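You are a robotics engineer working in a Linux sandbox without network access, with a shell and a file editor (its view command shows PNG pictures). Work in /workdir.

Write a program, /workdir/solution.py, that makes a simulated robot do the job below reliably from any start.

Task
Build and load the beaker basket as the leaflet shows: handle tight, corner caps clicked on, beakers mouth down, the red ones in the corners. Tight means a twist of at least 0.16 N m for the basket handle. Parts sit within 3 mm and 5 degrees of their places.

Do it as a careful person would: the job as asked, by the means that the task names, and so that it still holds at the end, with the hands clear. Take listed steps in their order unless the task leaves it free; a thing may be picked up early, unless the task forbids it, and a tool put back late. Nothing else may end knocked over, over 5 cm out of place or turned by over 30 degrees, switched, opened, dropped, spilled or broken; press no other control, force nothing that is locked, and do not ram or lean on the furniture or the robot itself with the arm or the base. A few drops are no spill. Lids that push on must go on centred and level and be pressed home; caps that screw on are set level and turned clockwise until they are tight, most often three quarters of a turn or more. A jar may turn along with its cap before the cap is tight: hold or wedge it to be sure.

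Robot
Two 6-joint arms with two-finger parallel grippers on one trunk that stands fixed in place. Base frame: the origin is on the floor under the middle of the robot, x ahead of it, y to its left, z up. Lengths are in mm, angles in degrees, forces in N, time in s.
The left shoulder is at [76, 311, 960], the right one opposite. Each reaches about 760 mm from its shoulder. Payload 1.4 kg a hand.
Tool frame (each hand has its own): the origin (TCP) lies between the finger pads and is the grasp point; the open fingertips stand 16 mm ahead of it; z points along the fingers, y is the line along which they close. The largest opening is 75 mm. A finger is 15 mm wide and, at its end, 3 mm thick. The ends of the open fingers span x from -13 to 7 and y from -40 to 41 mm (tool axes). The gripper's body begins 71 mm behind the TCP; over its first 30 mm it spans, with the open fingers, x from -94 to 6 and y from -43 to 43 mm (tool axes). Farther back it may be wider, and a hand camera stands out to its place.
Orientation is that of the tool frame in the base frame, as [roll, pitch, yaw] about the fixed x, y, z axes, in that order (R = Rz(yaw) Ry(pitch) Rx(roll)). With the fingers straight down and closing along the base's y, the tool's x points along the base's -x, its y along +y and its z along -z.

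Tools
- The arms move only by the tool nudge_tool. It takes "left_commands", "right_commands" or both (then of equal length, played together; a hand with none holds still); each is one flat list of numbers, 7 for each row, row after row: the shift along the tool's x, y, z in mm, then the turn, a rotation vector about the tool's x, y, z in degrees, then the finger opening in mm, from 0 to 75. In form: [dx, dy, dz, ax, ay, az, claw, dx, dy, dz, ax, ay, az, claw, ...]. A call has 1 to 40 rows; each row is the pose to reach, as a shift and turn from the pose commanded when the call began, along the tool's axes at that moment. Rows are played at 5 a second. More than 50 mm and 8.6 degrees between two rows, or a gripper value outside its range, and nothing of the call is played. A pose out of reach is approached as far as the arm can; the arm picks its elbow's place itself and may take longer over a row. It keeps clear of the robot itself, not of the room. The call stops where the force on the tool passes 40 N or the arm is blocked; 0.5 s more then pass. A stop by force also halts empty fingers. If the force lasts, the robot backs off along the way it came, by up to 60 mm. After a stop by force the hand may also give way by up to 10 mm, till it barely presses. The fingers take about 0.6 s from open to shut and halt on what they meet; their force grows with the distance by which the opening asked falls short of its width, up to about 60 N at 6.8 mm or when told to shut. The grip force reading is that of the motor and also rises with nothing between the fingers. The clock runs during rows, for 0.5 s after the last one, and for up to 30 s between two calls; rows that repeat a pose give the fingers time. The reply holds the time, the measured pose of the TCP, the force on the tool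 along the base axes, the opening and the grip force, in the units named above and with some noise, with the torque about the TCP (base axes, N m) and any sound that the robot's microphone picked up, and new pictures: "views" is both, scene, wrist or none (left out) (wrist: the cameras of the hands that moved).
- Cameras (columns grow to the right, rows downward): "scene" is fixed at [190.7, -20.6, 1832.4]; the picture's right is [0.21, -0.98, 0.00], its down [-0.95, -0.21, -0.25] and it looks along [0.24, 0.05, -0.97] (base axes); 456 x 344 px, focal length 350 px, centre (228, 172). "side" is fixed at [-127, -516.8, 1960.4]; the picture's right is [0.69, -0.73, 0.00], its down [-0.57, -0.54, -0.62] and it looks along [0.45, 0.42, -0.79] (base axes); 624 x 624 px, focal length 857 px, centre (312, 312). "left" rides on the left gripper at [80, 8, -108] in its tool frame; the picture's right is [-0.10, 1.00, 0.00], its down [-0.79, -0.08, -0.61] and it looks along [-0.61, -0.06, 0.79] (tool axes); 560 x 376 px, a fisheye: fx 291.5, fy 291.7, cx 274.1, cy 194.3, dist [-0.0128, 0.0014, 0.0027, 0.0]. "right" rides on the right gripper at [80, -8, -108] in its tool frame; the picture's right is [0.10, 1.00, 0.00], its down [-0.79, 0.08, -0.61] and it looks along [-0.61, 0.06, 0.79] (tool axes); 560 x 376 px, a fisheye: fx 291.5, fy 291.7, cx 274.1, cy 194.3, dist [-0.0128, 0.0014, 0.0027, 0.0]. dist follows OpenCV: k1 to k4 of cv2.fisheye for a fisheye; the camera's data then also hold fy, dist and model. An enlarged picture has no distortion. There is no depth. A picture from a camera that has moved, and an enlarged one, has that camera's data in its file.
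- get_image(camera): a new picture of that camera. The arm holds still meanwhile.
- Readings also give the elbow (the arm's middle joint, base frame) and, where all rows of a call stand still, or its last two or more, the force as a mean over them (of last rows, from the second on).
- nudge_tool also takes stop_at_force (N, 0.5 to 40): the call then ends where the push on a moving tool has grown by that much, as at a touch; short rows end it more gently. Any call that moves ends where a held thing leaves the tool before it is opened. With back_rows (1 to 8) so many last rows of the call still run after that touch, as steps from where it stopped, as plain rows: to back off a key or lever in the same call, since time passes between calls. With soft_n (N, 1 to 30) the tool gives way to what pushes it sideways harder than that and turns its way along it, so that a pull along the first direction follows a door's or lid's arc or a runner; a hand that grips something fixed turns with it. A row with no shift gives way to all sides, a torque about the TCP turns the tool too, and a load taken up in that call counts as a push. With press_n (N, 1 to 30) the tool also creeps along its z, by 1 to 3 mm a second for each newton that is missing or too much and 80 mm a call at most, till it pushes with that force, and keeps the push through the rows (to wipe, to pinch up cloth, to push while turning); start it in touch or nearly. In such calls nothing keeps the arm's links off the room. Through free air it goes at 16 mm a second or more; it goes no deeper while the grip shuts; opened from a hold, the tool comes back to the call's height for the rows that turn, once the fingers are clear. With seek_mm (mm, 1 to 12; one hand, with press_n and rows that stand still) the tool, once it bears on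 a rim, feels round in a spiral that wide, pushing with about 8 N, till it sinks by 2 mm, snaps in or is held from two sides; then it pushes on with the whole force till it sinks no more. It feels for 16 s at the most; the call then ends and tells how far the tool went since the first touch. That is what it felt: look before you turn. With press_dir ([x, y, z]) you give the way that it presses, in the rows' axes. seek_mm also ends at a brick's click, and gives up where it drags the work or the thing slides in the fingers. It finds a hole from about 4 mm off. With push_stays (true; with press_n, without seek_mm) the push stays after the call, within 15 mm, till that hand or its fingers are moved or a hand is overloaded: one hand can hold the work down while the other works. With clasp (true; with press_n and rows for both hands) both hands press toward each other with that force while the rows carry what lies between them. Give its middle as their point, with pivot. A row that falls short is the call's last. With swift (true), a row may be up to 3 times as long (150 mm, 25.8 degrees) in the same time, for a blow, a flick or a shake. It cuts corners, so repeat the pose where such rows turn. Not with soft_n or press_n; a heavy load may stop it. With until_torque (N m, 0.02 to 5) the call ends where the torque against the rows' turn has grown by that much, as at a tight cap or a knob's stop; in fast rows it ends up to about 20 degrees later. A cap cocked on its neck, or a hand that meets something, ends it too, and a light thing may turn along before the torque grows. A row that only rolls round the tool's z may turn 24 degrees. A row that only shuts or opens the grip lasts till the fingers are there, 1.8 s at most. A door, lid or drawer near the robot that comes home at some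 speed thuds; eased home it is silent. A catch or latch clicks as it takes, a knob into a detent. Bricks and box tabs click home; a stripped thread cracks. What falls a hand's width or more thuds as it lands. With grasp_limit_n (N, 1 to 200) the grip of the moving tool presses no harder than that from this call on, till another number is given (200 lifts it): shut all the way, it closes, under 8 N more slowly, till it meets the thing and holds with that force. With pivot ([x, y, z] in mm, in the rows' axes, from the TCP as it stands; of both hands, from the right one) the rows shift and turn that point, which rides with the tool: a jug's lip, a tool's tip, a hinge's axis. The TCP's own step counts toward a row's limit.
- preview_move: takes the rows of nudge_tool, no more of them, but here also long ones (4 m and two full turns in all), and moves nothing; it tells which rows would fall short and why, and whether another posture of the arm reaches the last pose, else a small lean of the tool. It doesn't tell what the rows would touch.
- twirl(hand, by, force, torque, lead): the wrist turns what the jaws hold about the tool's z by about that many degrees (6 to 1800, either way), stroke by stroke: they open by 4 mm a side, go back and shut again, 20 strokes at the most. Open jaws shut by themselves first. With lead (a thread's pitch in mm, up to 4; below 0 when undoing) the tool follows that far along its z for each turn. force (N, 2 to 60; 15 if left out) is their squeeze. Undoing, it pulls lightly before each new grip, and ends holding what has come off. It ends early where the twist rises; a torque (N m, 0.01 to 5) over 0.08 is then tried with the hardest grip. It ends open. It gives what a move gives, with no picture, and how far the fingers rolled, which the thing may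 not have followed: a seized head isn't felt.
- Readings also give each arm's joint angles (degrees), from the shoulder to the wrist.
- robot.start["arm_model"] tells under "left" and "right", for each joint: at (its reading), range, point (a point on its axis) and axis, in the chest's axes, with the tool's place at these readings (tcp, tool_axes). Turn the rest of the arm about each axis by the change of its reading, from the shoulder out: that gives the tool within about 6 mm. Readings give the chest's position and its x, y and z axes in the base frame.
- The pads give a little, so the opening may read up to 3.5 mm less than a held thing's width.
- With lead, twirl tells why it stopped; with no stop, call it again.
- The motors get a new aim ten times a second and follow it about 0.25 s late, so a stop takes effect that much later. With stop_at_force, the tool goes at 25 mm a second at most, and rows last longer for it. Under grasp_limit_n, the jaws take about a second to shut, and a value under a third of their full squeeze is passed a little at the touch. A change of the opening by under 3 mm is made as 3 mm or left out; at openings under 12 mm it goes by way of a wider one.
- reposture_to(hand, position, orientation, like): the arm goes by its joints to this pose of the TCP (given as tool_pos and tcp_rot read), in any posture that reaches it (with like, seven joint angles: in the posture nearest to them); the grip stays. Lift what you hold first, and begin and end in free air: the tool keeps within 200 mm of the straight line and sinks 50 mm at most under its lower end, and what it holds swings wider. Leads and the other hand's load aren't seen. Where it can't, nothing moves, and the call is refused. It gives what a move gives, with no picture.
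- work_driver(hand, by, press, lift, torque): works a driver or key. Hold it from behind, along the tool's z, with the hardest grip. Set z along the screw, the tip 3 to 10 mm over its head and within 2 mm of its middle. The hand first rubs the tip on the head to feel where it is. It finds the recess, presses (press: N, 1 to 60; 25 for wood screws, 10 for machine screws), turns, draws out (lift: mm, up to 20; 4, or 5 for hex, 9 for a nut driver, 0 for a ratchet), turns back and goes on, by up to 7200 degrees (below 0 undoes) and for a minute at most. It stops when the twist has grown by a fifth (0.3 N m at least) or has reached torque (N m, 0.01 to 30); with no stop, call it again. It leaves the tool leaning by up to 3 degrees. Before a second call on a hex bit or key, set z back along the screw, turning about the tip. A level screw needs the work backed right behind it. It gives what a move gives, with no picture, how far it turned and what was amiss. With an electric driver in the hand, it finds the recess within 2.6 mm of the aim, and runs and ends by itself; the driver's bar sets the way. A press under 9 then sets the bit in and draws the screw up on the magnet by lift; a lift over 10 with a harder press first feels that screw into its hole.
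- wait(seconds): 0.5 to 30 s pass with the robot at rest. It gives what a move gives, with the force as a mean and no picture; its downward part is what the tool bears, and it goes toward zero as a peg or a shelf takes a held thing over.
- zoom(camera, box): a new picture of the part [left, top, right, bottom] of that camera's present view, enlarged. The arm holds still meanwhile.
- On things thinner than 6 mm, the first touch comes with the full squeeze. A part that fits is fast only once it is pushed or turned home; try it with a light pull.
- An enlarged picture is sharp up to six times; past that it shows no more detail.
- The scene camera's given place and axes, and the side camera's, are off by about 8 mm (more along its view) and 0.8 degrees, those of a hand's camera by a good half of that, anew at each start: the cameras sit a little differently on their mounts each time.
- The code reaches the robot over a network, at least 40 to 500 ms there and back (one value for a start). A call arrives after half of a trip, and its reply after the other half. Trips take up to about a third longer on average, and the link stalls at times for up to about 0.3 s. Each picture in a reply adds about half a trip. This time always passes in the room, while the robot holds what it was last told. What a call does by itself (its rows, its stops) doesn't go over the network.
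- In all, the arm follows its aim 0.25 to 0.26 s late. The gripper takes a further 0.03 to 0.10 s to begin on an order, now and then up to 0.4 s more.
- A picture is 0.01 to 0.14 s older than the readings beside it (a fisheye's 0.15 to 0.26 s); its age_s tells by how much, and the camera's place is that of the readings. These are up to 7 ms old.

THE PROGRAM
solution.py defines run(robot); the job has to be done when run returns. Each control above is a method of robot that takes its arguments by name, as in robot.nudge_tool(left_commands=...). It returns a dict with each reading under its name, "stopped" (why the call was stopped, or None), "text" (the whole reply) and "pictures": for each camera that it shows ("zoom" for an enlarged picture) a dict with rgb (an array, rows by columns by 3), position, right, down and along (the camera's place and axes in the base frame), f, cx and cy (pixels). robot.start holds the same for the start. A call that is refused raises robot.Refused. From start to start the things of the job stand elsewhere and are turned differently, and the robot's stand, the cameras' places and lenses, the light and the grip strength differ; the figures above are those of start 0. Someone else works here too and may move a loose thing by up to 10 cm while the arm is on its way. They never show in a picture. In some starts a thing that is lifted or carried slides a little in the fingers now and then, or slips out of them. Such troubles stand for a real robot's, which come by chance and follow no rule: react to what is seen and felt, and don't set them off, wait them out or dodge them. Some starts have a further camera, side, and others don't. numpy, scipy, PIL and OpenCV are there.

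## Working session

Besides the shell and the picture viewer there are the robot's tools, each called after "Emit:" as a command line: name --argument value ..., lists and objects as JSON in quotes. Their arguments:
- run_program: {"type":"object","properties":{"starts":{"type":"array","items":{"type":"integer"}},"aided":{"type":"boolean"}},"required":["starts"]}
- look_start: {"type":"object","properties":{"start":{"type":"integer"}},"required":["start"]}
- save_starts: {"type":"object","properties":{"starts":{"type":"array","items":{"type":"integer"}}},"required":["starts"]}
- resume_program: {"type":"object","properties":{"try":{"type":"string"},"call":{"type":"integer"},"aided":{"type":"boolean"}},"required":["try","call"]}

Start 0 reads:
clock: 0.0
left_tool_pos: [258.9, 469.4, 961.9]
left_tcp_rot: [179.8, -0.2, -179.7]
left_ft_force: [-0.4, 1.0, 0.4]
left_ft_torque: [0.0, -0.02, 0.0]
left_gripper_width: 75.0
left_grip_force: 0.1
left_joint angles: [-34.8, 5.5, 0.0, 103.0, 71.6, 90.3, -34.4]
left_elbow: [97.1, 326.0, 1223.0]
right_tool_pos: [268.3, -456.0, 963.9]
right_tcp_rot: [-180.0, -0.5, 179.4]
right_ft_force: [0.3, 0.6, -0.3]
right_ft_torque: [0.04, -0.01, 0.0]
right_gripper_width: 75.0
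right_grip_force: 0.0
right_joint angles: [-31.6, 5.9, 0.0, 102.1, 72.4, 90.3, -31.0]
right_elbow: [99.8, -324.9, 1222.9]
chest position: [-0.1, -0.1, 960.1]
chest axes: [[1.0, 0.0, 0.0], [0.0, 1.0, 0.0], [0.0, 0.0, 1.0]]
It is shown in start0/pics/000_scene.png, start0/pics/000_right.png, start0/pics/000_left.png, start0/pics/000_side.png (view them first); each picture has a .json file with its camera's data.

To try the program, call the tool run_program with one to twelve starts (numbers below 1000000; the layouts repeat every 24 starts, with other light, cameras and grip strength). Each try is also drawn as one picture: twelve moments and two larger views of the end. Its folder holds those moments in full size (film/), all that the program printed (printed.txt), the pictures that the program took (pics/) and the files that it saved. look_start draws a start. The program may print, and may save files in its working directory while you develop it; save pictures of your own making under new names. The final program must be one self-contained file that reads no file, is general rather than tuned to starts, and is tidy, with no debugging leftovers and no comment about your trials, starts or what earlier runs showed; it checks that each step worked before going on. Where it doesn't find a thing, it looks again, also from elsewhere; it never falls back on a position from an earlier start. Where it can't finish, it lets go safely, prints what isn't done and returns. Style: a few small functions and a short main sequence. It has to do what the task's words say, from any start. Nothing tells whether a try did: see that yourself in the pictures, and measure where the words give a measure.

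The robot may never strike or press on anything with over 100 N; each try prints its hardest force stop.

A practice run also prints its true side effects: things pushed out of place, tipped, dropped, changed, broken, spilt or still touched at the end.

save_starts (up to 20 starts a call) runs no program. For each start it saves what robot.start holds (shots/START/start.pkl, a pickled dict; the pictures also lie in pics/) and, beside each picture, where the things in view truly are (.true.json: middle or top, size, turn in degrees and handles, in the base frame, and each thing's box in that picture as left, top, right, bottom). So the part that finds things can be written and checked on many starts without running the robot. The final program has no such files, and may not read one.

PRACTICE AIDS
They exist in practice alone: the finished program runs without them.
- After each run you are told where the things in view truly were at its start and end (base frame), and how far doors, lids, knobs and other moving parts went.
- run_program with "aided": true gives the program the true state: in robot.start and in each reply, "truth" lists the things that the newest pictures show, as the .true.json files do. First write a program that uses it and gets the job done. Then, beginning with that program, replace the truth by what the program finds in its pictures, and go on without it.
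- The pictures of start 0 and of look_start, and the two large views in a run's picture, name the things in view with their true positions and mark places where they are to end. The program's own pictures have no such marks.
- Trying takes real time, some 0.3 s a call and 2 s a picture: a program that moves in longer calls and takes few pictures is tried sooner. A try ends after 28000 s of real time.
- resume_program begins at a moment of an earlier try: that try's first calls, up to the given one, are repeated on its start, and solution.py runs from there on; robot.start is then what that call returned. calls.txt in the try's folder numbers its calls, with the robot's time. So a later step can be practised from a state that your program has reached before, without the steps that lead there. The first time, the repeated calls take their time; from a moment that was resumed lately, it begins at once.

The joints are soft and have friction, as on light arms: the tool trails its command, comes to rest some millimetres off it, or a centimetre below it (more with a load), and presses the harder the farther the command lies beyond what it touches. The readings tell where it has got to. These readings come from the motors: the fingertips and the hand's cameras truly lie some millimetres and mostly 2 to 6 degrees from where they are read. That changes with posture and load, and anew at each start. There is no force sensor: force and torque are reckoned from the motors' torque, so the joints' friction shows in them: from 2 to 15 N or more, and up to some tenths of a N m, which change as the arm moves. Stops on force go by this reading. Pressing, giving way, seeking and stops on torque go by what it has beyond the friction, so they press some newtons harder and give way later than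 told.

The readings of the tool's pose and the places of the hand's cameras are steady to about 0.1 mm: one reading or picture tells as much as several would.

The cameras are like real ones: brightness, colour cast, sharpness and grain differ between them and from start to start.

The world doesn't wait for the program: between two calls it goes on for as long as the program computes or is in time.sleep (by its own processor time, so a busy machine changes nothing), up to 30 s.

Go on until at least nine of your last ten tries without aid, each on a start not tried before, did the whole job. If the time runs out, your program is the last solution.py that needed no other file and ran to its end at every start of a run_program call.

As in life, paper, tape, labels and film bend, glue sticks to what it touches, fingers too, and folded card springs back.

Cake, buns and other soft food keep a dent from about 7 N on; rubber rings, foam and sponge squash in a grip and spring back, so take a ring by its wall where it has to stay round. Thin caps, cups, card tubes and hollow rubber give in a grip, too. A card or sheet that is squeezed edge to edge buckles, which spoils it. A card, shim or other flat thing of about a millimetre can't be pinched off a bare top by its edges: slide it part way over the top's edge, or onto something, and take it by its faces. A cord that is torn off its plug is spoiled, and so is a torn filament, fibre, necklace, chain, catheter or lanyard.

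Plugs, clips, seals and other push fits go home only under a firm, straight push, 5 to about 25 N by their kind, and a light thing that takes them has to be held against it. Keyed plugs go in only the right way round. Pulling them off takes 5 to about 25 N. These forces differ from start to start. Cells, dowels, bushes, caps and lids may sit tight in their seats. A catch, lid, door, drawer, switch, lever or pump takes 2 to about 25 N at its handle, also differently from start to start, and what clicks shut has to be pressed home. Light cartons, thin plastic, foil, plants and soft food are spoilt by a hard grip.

```bash
cd /workdir; ls -laR . | head -50; cat start0/pics/*.json; nproc; free -g; python3 -V
```

```text
.:
total 16
drwxr-xr-x  4 agent agent 4096 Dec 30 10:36 .
drwxr-xr-x 22 root  root  4096 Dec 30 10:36 ..
drwxr-xr-x  2 agent agent 4096 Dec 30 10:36 pics
drwxr-xr-x  3 agent agent 4096 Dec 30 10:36 start0

./pics:
total 8
drwxr-xr-x 2 agent agent 4096 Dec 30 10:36 .
drwxr-xr-x 4 agent agent 4096 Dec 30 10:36 ..

./start0:
total 12
drwxr-xr-x 3 agent agent 4096 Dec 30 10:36 .
drwxr-xr-x 4 agent agent 4096 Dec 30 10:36 ..
drwxr-xr-x 2 agent agent 4096 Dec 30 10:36 pics

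./start0/pics:
total 1796
drwxr-xr-x 2 agent agent   4096 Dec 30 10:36 .
drwxr-xr-x 3 agent agent   4096 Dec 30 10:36 ..
-rw-r--r-- 1 agent agent    268 Jan  1  1970 000_left.json
-rw-r--r-- 1 agent agent 369962 Jan  1  1970 000_left.png
-rw-r--r-- 1 agent agent    270 Jan  1  1970 000_right.json
-rw-r--r-- 1 agent agent 325258 Jan  1  1970 000_right.png
-rw-r--r-- 1 agent agent    194 Jan  1  1970 000_scene.json
-rw-r--r-- 1 agent agent 337923 Jan  1  1970 000_scene.png
-rw-r--r-- 1 agent agent    197 Jan  1  1970 000_side.json
-rw-r--r-- 1 agent agent 773075 Jan  1  1970 000_side.png
{"position": [180.2, 477.4, 1070.6], "right": [0.0922, 0.9957, 0.003], "down": [0.7887, -0.0748, 0.6102], "along": [0.6079, -0.054, -0.7922], "f": 291.5, "cx": 274.1, "cy": 194.3, "fy": 291.7, "dist": [-0.0128, 0.0014, 0.0027, 0.0], "model": "fisheye", "age_s": 0.229}{"position": [190.1, -462.8, 1072.4], "right": [-0.0866, 0.9962, -0.0002], "down": [0.7927, 0.069, 0.6058], "along": [0.6035, 0.0523, -0.7957], "f": 291.5, "cx": 274.1, "cy": 194.3, "fy": 291.7, "dist": [-0.0128, 0.0014, 0.0027, 0.0], "model": "fisheye", "age_s": 0.193}{"position": [190.7, -20.6, 1832.4], "right": [0.2133, -0.977, 0.0], "down": [-0.9467, -0.2067, -0.2471], "along": [0.2414, 0.0527, -0.969], "f": 350.4, "cx": 228.0, "cy": 172.0, "age_s": 0.117}{"position": [-127.0, -516.8, 1960.4], "right": [0.6873, -0.7264, 0.0], "down": [-0.572, -0.5413, -0.6163], "along": [0.4477, 0.4236, -0.7875], "f": 857.2, "cx": 312.0, "cy": 312.0, "age_s": 0.112}2
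               total        used        free      shared  buff/cache   available
Mem:               3           0           3           0           0           3
Swap:              0           0           0
Python 3.13.15
```

View /workdir/start0/pics/000_scene.png

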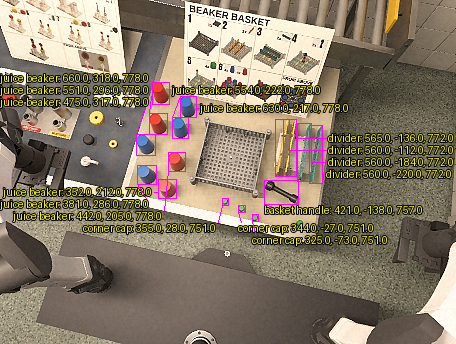

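View /workdir/start0/pics/000_side.png

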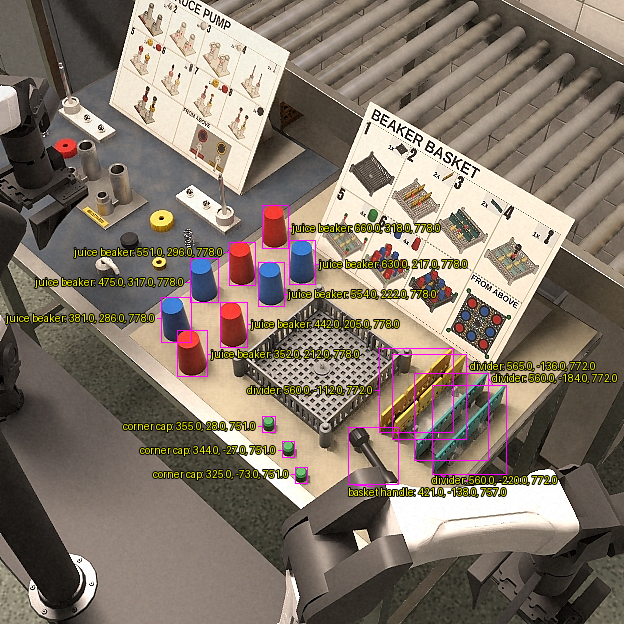

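View /workdir/start0/pics/000_left.png

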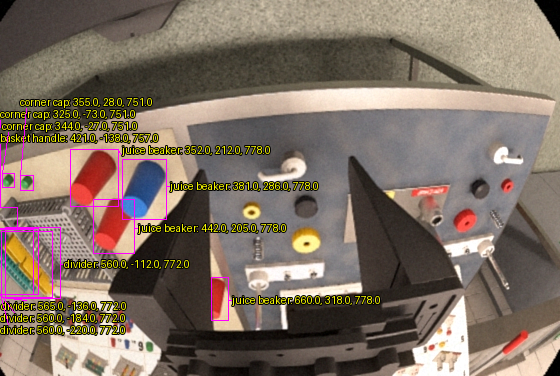

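View /workdir/start0/pics/000_right.png

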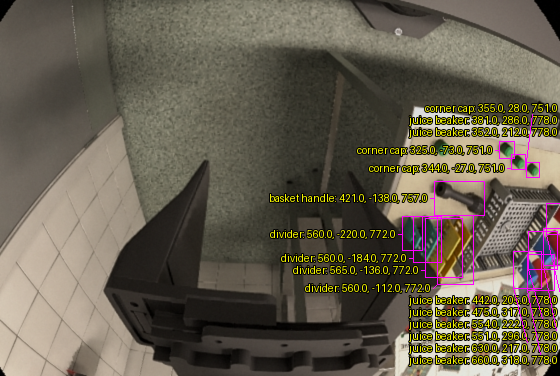

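Emit:
save_starts --starts '[0,1,2,3,4,5,6,7,8,9,10,11,12,13,14,15,16,17,18,19]'

```text
shots/0: start.pkl, pics/000_scene.true.json, pics/000_right.true.json, pics/000_left.true.json, pics/000_side.true.json
shots/1: start.pkl, pics/000_scene.true.json, pics/000_right.true.json, pics/000_left.true.json, pics/000_side.true.json
shots/2: start.pkl, pics/000_scene.true.json, pics/000_right.true.json, pics/000_left.true.json, pics/000_side.true.json
shots/3: start.pkl, pics/000_scene.true.json, pics/000_right.true.json, pics/000_left.true.json, pics/000_side.true.json
shots/4: start.pkl, pics/000_scene.true.json, pics/000_right.true.json, pics/000_left.true.json, pics/000_side.true.json
shots/5: start.pkl, pics/000_scene.true.json, pics/000_right.true.json, pics/000_left.true.json, pics/000_side.true.json
shots/6: start.pkl, pics/000_scene.true.json, pics/000_right.true.json, pics/000_left.true.json, pics/000_side.true.json
shots/7: start.pkl, pics/000_scene.true.json, pics/000_right.true.json, pics/000_left.true.json, pics/000_side.true.json
shots/8: start.pkl, pics/000_scene.true.json, pics/000_right.true.json, pics/000_left.true.json, pics/000_side.true.json
shots/9: start.pkl, pics/000_scene.true.json, pics/000_right.true.json, pics/000_left.true.json, pics/000_side.true.json
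shots/10: start.pkl, pics/000_scene.true.json, pics/000_right.true.json, pics/000_left.true.json, pics/000_side.true.json
shots/11: start.pkl, pics/000_scene.true.json, pics/000_right.true.json, pics/000_left.true.json, pics/000_side.true.json
shots/12: start.pkl, pics/000_scene.true.json, pics/000_right.true.json, pics/000_left.true.json, pics/000_side.true.json
shots/13: start.pkl, pics/000_scene.true.json, pics/000_right.true.json, pics/000_left.true.json, pics/000_side.true.json
shots/14: start.pkl, pics/000_scene.true.json, pics/000_right.true.json, pics/000_left.true.json, pics/000_side.true.json
shots/15: start.pkl, pics/000_scene.true.json, pics/000_right.true.json, pics/000_left.true.json, pics/000_side.true.json
shots/16: start.pkl, pics/000_scene.true.json, pics/000_right.true.json, pics/000_left.true.json, pics/000_side.true.json
shots/17: start.pkl, pics/000_scene.true.json, pics/000_right.true.json, pics/000_left.true.json, pics/000_side.true.json
shots/18: start.pkl, pics/000_scene.true.json, pics/000_right.true.json, pics/000_left.true.json, pics/000_side.true.json
shots/19: start.pkl, pics/000_scene.true.json, pics/000_right.true.json, pics/000_left.true.json, pics/000_side.true.json
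```

Emit:
look_start --start 1

```text
clock: 0.0
left_tool_pos: [261.5, 459.5, 962.6]
left_tcp_rot: [-179.8, -1.0, -179.4]
left_ft_force: [-0.4, 0.8, -0.5]
left_ft_torque: [0.03, 0.0, 0.04]
left_gripper_width: 75.0
left_grip_force: 0.0
left_joint angles: [-32.9, 5.6, 0.0, 102.9, 72.5, 90.4, -32.3]
left_elbow: [97.9, 325.0, 1223.0]
right_tool_pos: [294.6, -154.2, 1003.3]
right_tcp_rot: [179.4, -0.4, -179.6]
right_ft_force: [0.0, 0.0, 0.3]
right_ft_torque: [-0.01, 0.03, -0.01]
right_gripper_width: 75.0
right_grip_force: 0.1
right_joint angles: [27.3, 9.5, 0.0, 89.0, 81.5, 89.3, 26.9]
right_elbow: [116.9, -271.0, 1219.9]
chest position: [0.0, 0.0, 959.7]
chest axes: [[1.0, 0.0, 0.0], [0.0, 1.0, 0.0], [0.0, 0.0, 1.0]]
pictures: runs/002_start1/pics/000_scene.png, runs/002_start1/pics/000_right.png, runs/002_start1/pics/000_left.png, runs/002_start1/pics/000_side.png
```

```bash
cd /workdir; ls shots/0/pics; cat shots/0/pics/000_side.true.json; python3 -c "
import pickle
s=pickle.load(open('shots/0/start.pkl','rb'))
for k,v in s.items():
    if k=='pictures':
        for c,p in v.items(): print(c,{a:(b if a!='rgb' else b.shape) for a,b in p.items()})
    else: print(k,':',v)
"; pip list 2>/dev/null; which gcc g++ cc
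```

```text
000_left.json
000_left.png
000_left.true.json
000_right.json
000_right.png
000_right.true.json
000_scene.json
000_scene.png
000_scene.true.json
000_side.json
000_side.png
000_side.true.json
{"time_s": 0.0, "things": [{"name": "divider", "centre": [560.0, -112.0, 772.0], "size": [180.0, 4.0, 52.0], "yaw": 0.0, "tilt": 0, "foot_top_z": [746.0, 798.0], "box": [379, 348, 453, 432]}, {"name": "divider", "centre": [565.0, -136.0, 772.0], "size": [180.0, 4.0, 52.0], "yaw": 0.0, "tilt": 0, "foot_top_z": [746.0, 798.0], "box": [392, 354, 466, 439]}, {"name": "divider", "centre": [560.0, -184.0, 772.0], "size": [180.0, 4.0, 52.0], "yaw": 0.0, "tilt": 0, "foot_top_z": [746.0, 798.0], "box": [414, 373, 488, 460]}, {"name": "divider", "centre": [560.0, -220.0, 772.0], "size": [180.0, 4.0, 52.0], "yaw": 0.0, "tilt": 0, "foot_top_z": [746.0, 798.0], "box": [432, 385, 506, 474]}, {"name": "juice beaker", "centre": [352.0, 212.0, 778.0], "size": [49.0, 49.0, 72.0], "yaw": 92.0, "tilt": 180, "foot_top_z": [742.0, 814.0], "box": [177, 330, 207, 376]}, {"name": "juice beaker", "centre": [381.0, 286.0, 778.0], "size": [49.0, 49.0, 72.0], "yaw": 64.0, "tilt": 180, "foot_top_z": [742.0, 814.0], "box": [161, 297, 191, 342]}, {"name": "juice beaker", "centre": [442.0, 205.0, 778.0], "size": [49.0, 49.0, 72.0], "yaw": 89.0, "tilt": 180, "foot_top_z": [742.0, 814.0], "box": [220, 302, 247, 347]}, {"name": "juice beaker", "centre": [475.0, 317.0, 778.0], "size": [49.0, 49.0, 72.0], "yaw": 94.0, "tilt": 180, "foot_top_z": [742.0, 814.0], "box": [190, 258, 218, 302]}, {"name": "juice beaker", "centre": [554.0, 222.0, 778.0], "size": [49.0, 49.0, 72.0], "yaw": 85.0, "tilt": 180, "foot_top_z": [742.0, 814.0], "box": [258, 262, 284, 306]}, {"name": "juice beaker", "centre": [551.0, 296.0, 778.0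], "size": [49.0, 49.0, 72.0], "yaw": 74.0, "tilt": 180, "foot_top_z": [742.0, 814.0], "box": [229, 242, 255, 285]}, {"name": "juice beaker", "centre": [630.0, 217.0, 778.0], "size": [49.0, 49.0, 72.0], "yaw": 91.0, "tilt": 180, "foot_top_z": [742.0, 814.0], "box": [289, 240, 315, 284]}, {"name": "juice beaker", "centre": [660.0, 318.0, 778.0], "size": [49.0, 49.0, 72.0], "yaw": 67.0, "tilt": 180, "foot_top_z": [742.0, 814.0], "box": [262, 205, 288, 248]}, {"name": "basket handle", "centre": [421.0, -138.0, 757.0], "size": [32.0, 32.0, 105.0], "yaw": -106.0, "tilt": 88, "foot_top_z": [739.0, 775.0], "box": [348, 427, 398, 484]}, {"name": "corner cap", "centre": [344.0, -27.0, 751.0], "size": [20.0, 20.0, 19.0], "yaw": -106.0, "tilt": 0, "foot_top_z": [742.0, 761.0], "box": [282, 441, 294, 457]}, {"name": "corner cap", "centre": [325.0, -73.0, 751.0], "size": [20.0, 20.0, 19.0], "yaw": 58.0, "tilt": 0, "foot_top_z": [742.0, 761.0], "box": [295, 467, 307, 483]}, {"name": "corner cap", "centre": [355.0, 28.0, 751.0], "size": [20.0, 20.0, 19.0], "yaw": 86.0, "tilt": 0, "foot_top_z": [742.0, 761.0], "box": [262, 416, 275, 432]}]}stopped : None
text : clock: 0.0
left_tool_pos: [258.9, 469.4, 961.9]
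left_tcp_rot: [179.8, -0.2, -179.7]
left_ft_force: [-0.4, 1.0, 0.4]
left_ft_torque: [0.0, -0.02, 0.0]
left_gripper_width: 75.0
left_grip_force: 0.1
left_joint angles: [-34.8, 5.5, 0.0, 103.0, 71.6, 90.3, -34.4]
left_elbow: [97.1, 326.0, 1223.0]
right_tool_pos: [268.3, -456.0, 963.9]
right_tcp_rot: [-180.0, -0.5, 179.4]
right_ft_force: [0.3, 0.6, -0.3]
right_ft_torque: [0.04, -0.01, 0.0]
right_gripper_width: 75.0
right_grip_force: 0.0
right_joint angles: [-31.6, 5.9, 0.0, 102.1, 72.4, 90.3, -31.0]
right_elbow: [99.8, -324.9, 1222.9]
chest position: [-0.1, -0.1, 960.1]
chest axes: [[1.0, 0.0, 0.0], [0.0, 1.0, 0.0], [0.0, 0.0, 1.0]]
clock : 0.0
left_tool_pos : [258.9, 469.4, 961.9]
left_tcp_rot : [179.8, -0.2, -179.7]
left_ft_force : [-0.4, 1.0, 0.4]
left_ft_torque : [0.0, -0.02, 0.0]
left_gripper_width : 75.0
left_grip_force : 0.1
left_joint angles : [-34.8, 5.5, 0.0, 103.0, 71.6, 90.3, -34.4]
left_elbow : [97.1, 326.0, 1223.0]
right_tool_pos : [268.3, -456.0, 963.9]
right_tcp_rot : [-180.0, -0.5, 179.4]
right_ft_force : [0.3, 0.6, -0.3]
right_ft_torque : [0.04, -0.01, 0.0]
right_gripper_width : 75.0
right_grip_force : 0.0
right_joint angles : [-31.6, 5.9, 0.0, 102.1, 72.4, 90.3, -31.0]
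right_elbow : [99.8, -324.9, 1222.9]
chest position : [-0.1, -0.1, 960.1]
chest axes : [[1.0, 0.0, 0.0], [0.0, 1.0, 0.0], [0.0, 0.0, 1.0]]
scene {'position': array([ 190.7,  -20.6, 1832.4]), 'right': array([ 0.2133, -0.977 ,  0.    ]), 'down': array([-0.9467, -0.2067, -0.2471]), 'along': array([ 0.2414,  0.0527, -0.969 ]), 'f': 350.4, 'cx': 228.0, 'cy': 172.0, 'age_s': 0.117, 'rgb': (344, 456, 3)}
right {'position': array([ 190.1, -462.8, 1072.4]), 'right': array([-8.660e-02,  9.962e-01, -2.000e-04]), 'down': array([0.7927, 0.069 , 0.6058]), 'along': array([ 0.6035,  0.0523, -0.7957]), 'f': 291.5, 'cx': 274.1, 'cy': 194.3, 'fy': 291.7, 'dist': array([-0.0128,  0.0014,  0.0027,  0.    ]), 'model': 'fisheye', 'age_s': 0.193, 'rgb': (376, 560, 3)}
left {'position': array([ 180.2,  477.4, 1070.6]), 'right': array([0.0922, 0.9957, 0.003 ]), 'down': array([ 0.7887, -0.0748,  0.6102]), 'along': array([ 0.6079, -0.054 , -0.7922]), 'f': 291.5, 'cx': 274.1, 'cy': 194.3, 'fy': 291.7, 'dist': array([-0.0128,  0.0014,  0.0027,  0.    ]), 'model': 'fisheye', 'age_s': 0.229, 'rgb': (376, 560, 3)}
side {'position': array([-127. , -516.8, 1960.4]), 'right': array([ 0.6873, -0.7264,  0.    ]), 'down': array([-0.572 , -0.5413, -0.6163]), 'along': array([ 0.4477,  0.4236, -0.7875]), 'f': 857.2, 'cx': 312.0, 'cy': 312.0, 'age_s': 0.112, 'rgb': (624, 624, 3)}
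arm_model : {'left': {'at': [-34.77, 5.48, 0.0, 103.0, 71.57, 90.26, -34.43], 'range': [[-148.0, 173.0], [-88.0, 118.0], [0.0, 0.0], [2.0, 175.0], [-88.0, 88.0], [2.0, 178.0], [-118.0, 118.0]], 'point': [[60.0, 300.0, -40.9], [76.4, 311.4, 0.0], [76.4, 311.4, 0.0], [97.1, 325.8, 262.8], [303.6, 469.1, 242.0], [336.0, 491.6, 168.0], [303.5, 469.2, 132.7]], 'axis': [[0.0, 0.0, -1.0], [-0.5703, 0.8214, 0.0], [0.0, 0.0, 0.0], [-0.5703, 0.8214, 0.0], [-0.5703, 0.8214, 0.0], [0.8214, 0.5703, -0.0009], [0.0034, -0.0033, 1.0]], 'slides': [False, False, False, False, False, False, False], 'tcp': [259.0, 469.4, 1.9], 'tool_axes': [[-1.0, -0.0059, 0.0033], [-0.0059, 1.0, 0.0033], [-0.0034, 0.0033, -1.0]]}, 'right': {'at': [-31.65, 5.92, 0.0, 102.14, 72.38, 90.3, -31.04], 'range': [[-148.0, 173.0], [-88.0, 118.0], [0.0, 0.0], [2.0, 175.0], [-88.0, 88.0], [2.0, 178.0], [-118.0, 118.0]], 'point': [[60.0, -300.0, -40.9], [77.0, -310.5, 0.0], [77.0, -310.5, 0.0], [100.2, -324.8, 262.6], [314.3, -456.7, 243.7], [347.5, -477.2, 169.4], [313.5, -456.5, 134.4]], 'axis': [[0.0, 0.0, 1.0], [0.5247, 0.8513, 0.0], [0.0, 0.0, 0.0], [0.5247, 0.8513, 0.0], [0.5247, 0.8513, 0.0], [-0.8513, 0.5247, 0.0077], [-0.0092, -0.0004, -1.0]], 'slides': [False, False, False, False, False, False, False], 'tcp': [268.3, -456.1, 3.8], 'tool_axes': [[-0.9999, 0.0106, 0.0092], [0.0106, 0.9999, -0.0005], [-0.0092, -0.0004, -1.0]]}}which: no gcc in (/usr/local/sbin:/usr/local/bin:/usr/sbin:/usr/bin:/sbin:/bin)
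which: no g++ in (/usr/local/sbin:/usr/local/bin:/usr/sbin:/usr/bin:/sbin:/bin)
which: no cc in (/usr/local/sbin:/usr/local/bin:/usr/sbin:/usr/bin:/sbin:/bin)
```

Emit:
save_starts --starts '[20,21,22,23,24,25,26,27,28,29,30,31,32,33,34,35,36,37,38,39]'

```text
shots/20: start.pkl, pics/000_scene.true.json, pics/000_right.true.json, pics/000_left.true.json, pics/000_side.true.json
shots/21: start.pkl, pics/000_scene.true.json, pics/000_right.true.json, pics/000_left.true.json, pics/000_side.true.json
shots/22: start.pkl, pics/000_scene.true.json, pics/000_right.true.json, pics/000_left.true.json, pics/000_side.true.json
shots/23: start.pkl, pics/000_scene.true.json, pics/000_right.true.json, pics/000_left.true.json, pics/000_side.true.json
shots/24: start.pkl, pics/000_scene.true.json, pics/000_right.true.json, pics/000_left.true.json, pics/000_side.true.json
shots/25: start.pkl, pics/000_scene.true.json, pics/000_right.true.json, pics/000_left.true.json, pics/000_side.true.json
shots/26: start.pkl, pics/000_scene.true.json, pics/000_right.true.json, pics/000_left.true.json, pics/000_side.true.json
shots/27: start.pkl, pics/000_scene.true.json, pics/000_right.true.json, pics/000_left.true.json, pics/000_side.true.json
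shots/28: start.pkl, pics/000_scene.true.json, pics/000_right.true.json, pics/000_left.true.json, pics/000_side.true.json
shots/29: start.pkl, pics/000_scene.true.json, pics/000_right.true.json, pics/000_left.true.json, pics/000_side.true.json
shots/30: start.pkl, pics/000_scene.true.json, pics/000_right.true.json, pics/000_left.true.json, pics/000_side.true.json
shots/31: start.pkl, pics/000_scene.true.json, pics/000_right.true.json, pics/000_left.true.json, pics/000_side.true.json
shots/32: start.pkl, pics/000_scene.true.json, pics/000_right.true.json, pics/000_left.true.json, pics/000_side.true.json
shots/33: start.pkl, pics/000_scene.true.json, pics/000_right.true.json, pics/000_left.true.json, pics/000_side.true.json
shots/34: start.pkl, pics/000_scene.true.json, pics/000_right.true.json, pics/000_left.true.json, pics/000_side.true.json
shots/35: start.pkl, pics/000_scene.true.json, pics/000_right.true.json, pics/000_left.true.json, pics/000_side.true.json
shots/36: start.pkl, pics/000_scene.true.json, pics/000_right.true.json, pics/000_left.true.json, pics/000_side.true.json
shots/37: start.pkl, pics/000_scene.true.json, pics/000_right.true.json, pics/000_left.true.json, pics/000_side.true.json
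shots/38: start.pkl, pics/000_scene.true.json, pics/000_right.true.json, pics/000_left.true.json, pics/000_side.true.json
shots/39: start.pkl, pics/000_scene.true.json, pics/000_right.true.json, pics/000_left.true.json, pics/000_side.true.json
```

```bash
cd /workdir; mkdir -p tmp; cat > tmp/mont.py <<'E'
import pickle,numpy as np,cv2,json
ims=[]
for i in range(24):
    s=pickle.load(open(f'shots/{i}/start.pkl','rb'))
    p=s['pictures']
    print(i,list(p),p['scene']['position'],p['scene']['along'],p['scene']['f'],p['scene']['rgb'].shape,s['left_tool_pos'],s['right_tool_pos'],s['chest position'], p['left']['f'], p['side']['position'] if 'side' in p else None)
    im=p['scene']['rgb'][...,::-1].copy()
    cv2.putText(im,str(i),(5,20),0,0.7,(0,255,255),2)
    ims.append(cv2.resize(im,(456,344)))
for k in range(2):
    cv2.imwrite(f'tmp/m{k}.png',np.vstack([np.hstack(ims[k*12+r*4:k*12+r*4+4]) for r in range(3)]))
E
python3 tmp/mont.py; python3 -c "
import numpy,scipy,cv2,PIL;print(numpy.__version__,scipy.__version__,cv2.__version__,PIL.__version__)"; python3 -c "import matplotlib"
```

```text
0 ['scene', 'right', 'left', 'side'] [ 190.7  -20.6 1832.4] [ 0.2414  0.0527 -0.969 ] 350.4 (344, 456, 3) [258.9, 469.4, 961.9] [268.3, -456.0, 963.9] [-0.1, -0.1, 960.1] 291.5 [-127.  -516.8 1960.4]
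1 ['scene', 'right', 'left', 'side'] [ 182.8  327.3 1737. ] [ 0.2813 -0.3169 -0.9058] 407.1 (344, 456, 3) [261.5, 459.5, 962.6] [294.6, -154.2, 1003.3] [0.0, 0.0, 959.7] 291.5 [ 984.3 -339.1 1394.4]
2 ['scene', 'right', 'left', 'side'] [ 251.7  262.  1777.7] [ 0.1512 -0.3095 -0.9388] 379.4 (344, 456, 3) [269.2, 450.5, 963.4] [348.3, -188.2, 966.2] [0.1, -0.0, 960.0] 291.5 [1092.1  702.3 1727.5]
3 ['scene', 'right', 'left', 'side'] [ 171.1  250.4 1812.3] [ 0.1843 -0.3296 -0.9259] 397.7 (344, 456, 3) [282.5, 432.7, 963.2] [336.6, -204.7, 965.6] [-0.1, -0.1, 960.1] 291.5 [ 967.4 -226.  1536.9]
4 ['scene', 'right', 'left', 'side'] [ 203.8   55.2 1840.9] [ 0.1506 -0.0848 -0.985 ] 368.2 (344, 456, 3) [269.3, 455.8, 963.0] [255.9, -469.4, 1020.7] [-0.0, -0.1, 960.0] 291.5 [ 179.  -523.7 1674.8]
5 ['scene', 'right', 'left', 'side'] [ 119.7  -15.5 1815.3] [ 0.2411  0.0476 -0.9693] 386.5 (344, 456, 3) [290.7, 418.0, 963.6] [228.8, -503.6, 964.4] [0.1, -0.1, 959.9] 291.5 [ 273.7 -614.9 1642. ]
6 ['scene', 'right', 'left', 'side'] [ 251.7   95.8 1740.6] [ 0.2416 -0.0895 -0.9662] 447.3 (344, 456, 3) [305.6, 130.0, 966.6] [344.3, -190.2, 966.1] [0.0, 0.0, 960.0] 291.5 [  32.2 1021.6 1499.7]
7 ['scene', 'right', 'left', 'side'] [ 221.8   86.1 1854.3] [ 0.1792 -0.1232 -0.9761] 429.8 (344, 456, 3) [243.9, 486.0, 998.7] [278.9, -437.4, 963.0] [0.2, 0.1, 960.0] 291.5 [ 140.6 -500.2 1660.1]
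8 ['scene', 'right', 'left', 'side'] [ 807.1  -14.7 2035. ] [-0.3558  0.0628 -0.9324] 472.6 (344, 456, 3) [317.9, 95.0, 966.7] [303.5, -134.8, 966.5] [-0.1, 0.1, 960.0] 291.5 [ -22.3 -943.5 1515.4]
9 ['scene', 'right', 'left', 'side'] [ 627.2 -243.6 1782.8] [-0.1819  0.2112 -0.9604] 435.9 (344, 456, 3) [312.1, 112.5, 966.9] [267.1, -456.9, 964.5] [-0.1, 0.0, 959.9] 291.5 [  73.8  804.2 1804.8]
10 ['scene', 'right', 'left', 'side'] [ 250.6  210.3 1751.3] [ 0.1937 -0.2158 -0.957 ] 379.4 (344, 456, 3) [273.1, 452.3, 962.2] [294.3, -156.5, 1008.6] [0.0, -0.1, 960.0] 291.5 [ 879.2 -412.  1438. ]
11 ['scene', 'right', 'left', 'side'] [ 215.8   99.3 1767.7] [ 0.2607 -0.1418 -0.9549] 442.8 (344, 456, 3) [319.3, 97.7, 966.5] [248.6, -477.4, 1022.1] [0.1, 0.0, 960.1] 291.5 [ 568.9 -760.6 1477.1]
12 ['scene', 'right', 'left', 'side'] [ 206.1  356.1 1785.1] [ 0.205  -0.4147 -0.8866] 412.7 (344, 456, 3) [276.5, 440.0, 963.4] [333.4, -209.6, 965.9] [-0.1, 0.1, 959.8] 291.5 [ 658.   675.3 1551.1]
13 ['scene', 'right', 'left', 'side'] [ 210.6  111.1 1870.2] [ 0.2107 -0.1046 -0.9719] 407.1 (344, 456, 3) [278.2, 439.5, 961.9] [332.5, -213.0, 989.5] [0.0, 0.1, 960.1] 291.5 [ 924.6 -586.4 1430.2]
14 ['scene', 'right', 'left', 'side'] [ 108.3  124.  1800.2] [ 0.2619 -0.1726 -0.9495] 375.7 (344, 456, 3) [279.7, 438.5, 986.1] [243.9, -483.6, 964.0] [0.0, -0.0, 960.0] 291.5 [  677.4 -1013.6  1727.7]
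15 ['scene', 'right', 'left', 'side'] [ 176.7  170.8 1763.4] [ 0.1601 -0.2165 -0.9631] 310.0 (344, 456, 3) [295.6, 406.8, 963.2] [277.2, -186.7, 1008.9] [-0.0, 0.0, 959.9] 291.5 [ 982.5  -88.3 1547.5]
16 ['scene', 'right', 'left', 'side'] [ 242.9 -326.4 1774.6] [ 0.2007  0.4098 -0.8898] 426.5 (344, 456, 3) [340.8, 200.1, 966.0] [274.3, -442.5, 1003.6] [-0.1, 0.2, 960.0] 291.5 [ 502.2 -886.9 1857. ]
17 ['scene', 'right', 'left', 'side'] [ 541.4   57.4 1745.7] [-0.1503 -0.0436 -0.9877] 347.8 (344, 456, 3) [302.4, 137.5, 966.3] [306.1, -128.0, 993.9] [-0.0, 0.1, 959.8] 291.5 [  40.6 -522.2 1886.1]
18 ['scene', 'right', 'left', 'side'] [ 468.9   30.4 1795.1] [-0.0535 -0.1114 -0.9923] 437.2 (344, 456, 3) [308.0, 373.0, 963.9] [285.9, -271.2, 988.6] [0.2, 0.2, 960.0] 291.5 [-465.4 1318.2 2332.2]
19 ['scene', 'right', 'left', 'side'] [ 145.3   -3.6 1822.8] [ 0.3143 -0.0648 -0.9471] 340.3 (344, 456, 3) [288.9, 423.9, 963.2] [231.5, -496.2, 996.7] [-0.1, 0.1, 960.0] 291.5 [ 801.9 -489.2 1608.2]
20 ['scene', 'right', 'left', 'side'] [ 263.1  251.8 1785. ] [ 0.1225 -0.3025 -0.9453] 374.8 (344, 456, 3) [284.7, 435.0, 1019.5] [321.7, -227.3, 965.4] [0.1, 0.2, 960.1] 291.5 [ 871.   388.9 1592. ]
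21 ['scene', 'right', 'left', 'side'] [ 620.9   -2.2 2129.2] [-0.1962  0.0231 -0.9803] 472.6 (344, 456, 3) [307.0, 127.3, 966.6] [257.6, -468.6, 962.8] [0.0, -0.0, 960.1] 291.5 [ -50.4 -805.8 1190.5]
22 ['scene', 'right', 'left', 'side'] [ 143.4  329.9 1776.3] [ 0.292  -0.3601 -0.886 ] 439.1 (344, 456, 3) [261.7, 464.3, 963.3] [303.5, -134.3, 965.8] [0.0, -0.1, 959.9] 291.5 [ 853.4 -289.7 1607.8]
23 ['scene', 'right', 'left', 'side'] [ 202.2   14.1 1837.4] [ 0.1576  0.0116 -0.9874] 350.6 (344, 456, 3) [294.6, 414.4, 991.7] [297.3, -260.6, 965.3] [0.1, -0.1, 960.1] 291.5 [ 784.9 -981.7 1589.7]
2.3.5 1.16.1 4.12.0 12.3.0Traceback (most recent call last):
  File "<string>", line 1, in <module>
    import matplotlib
ModuleNotFoundError: No module named 'matplotlib'
```

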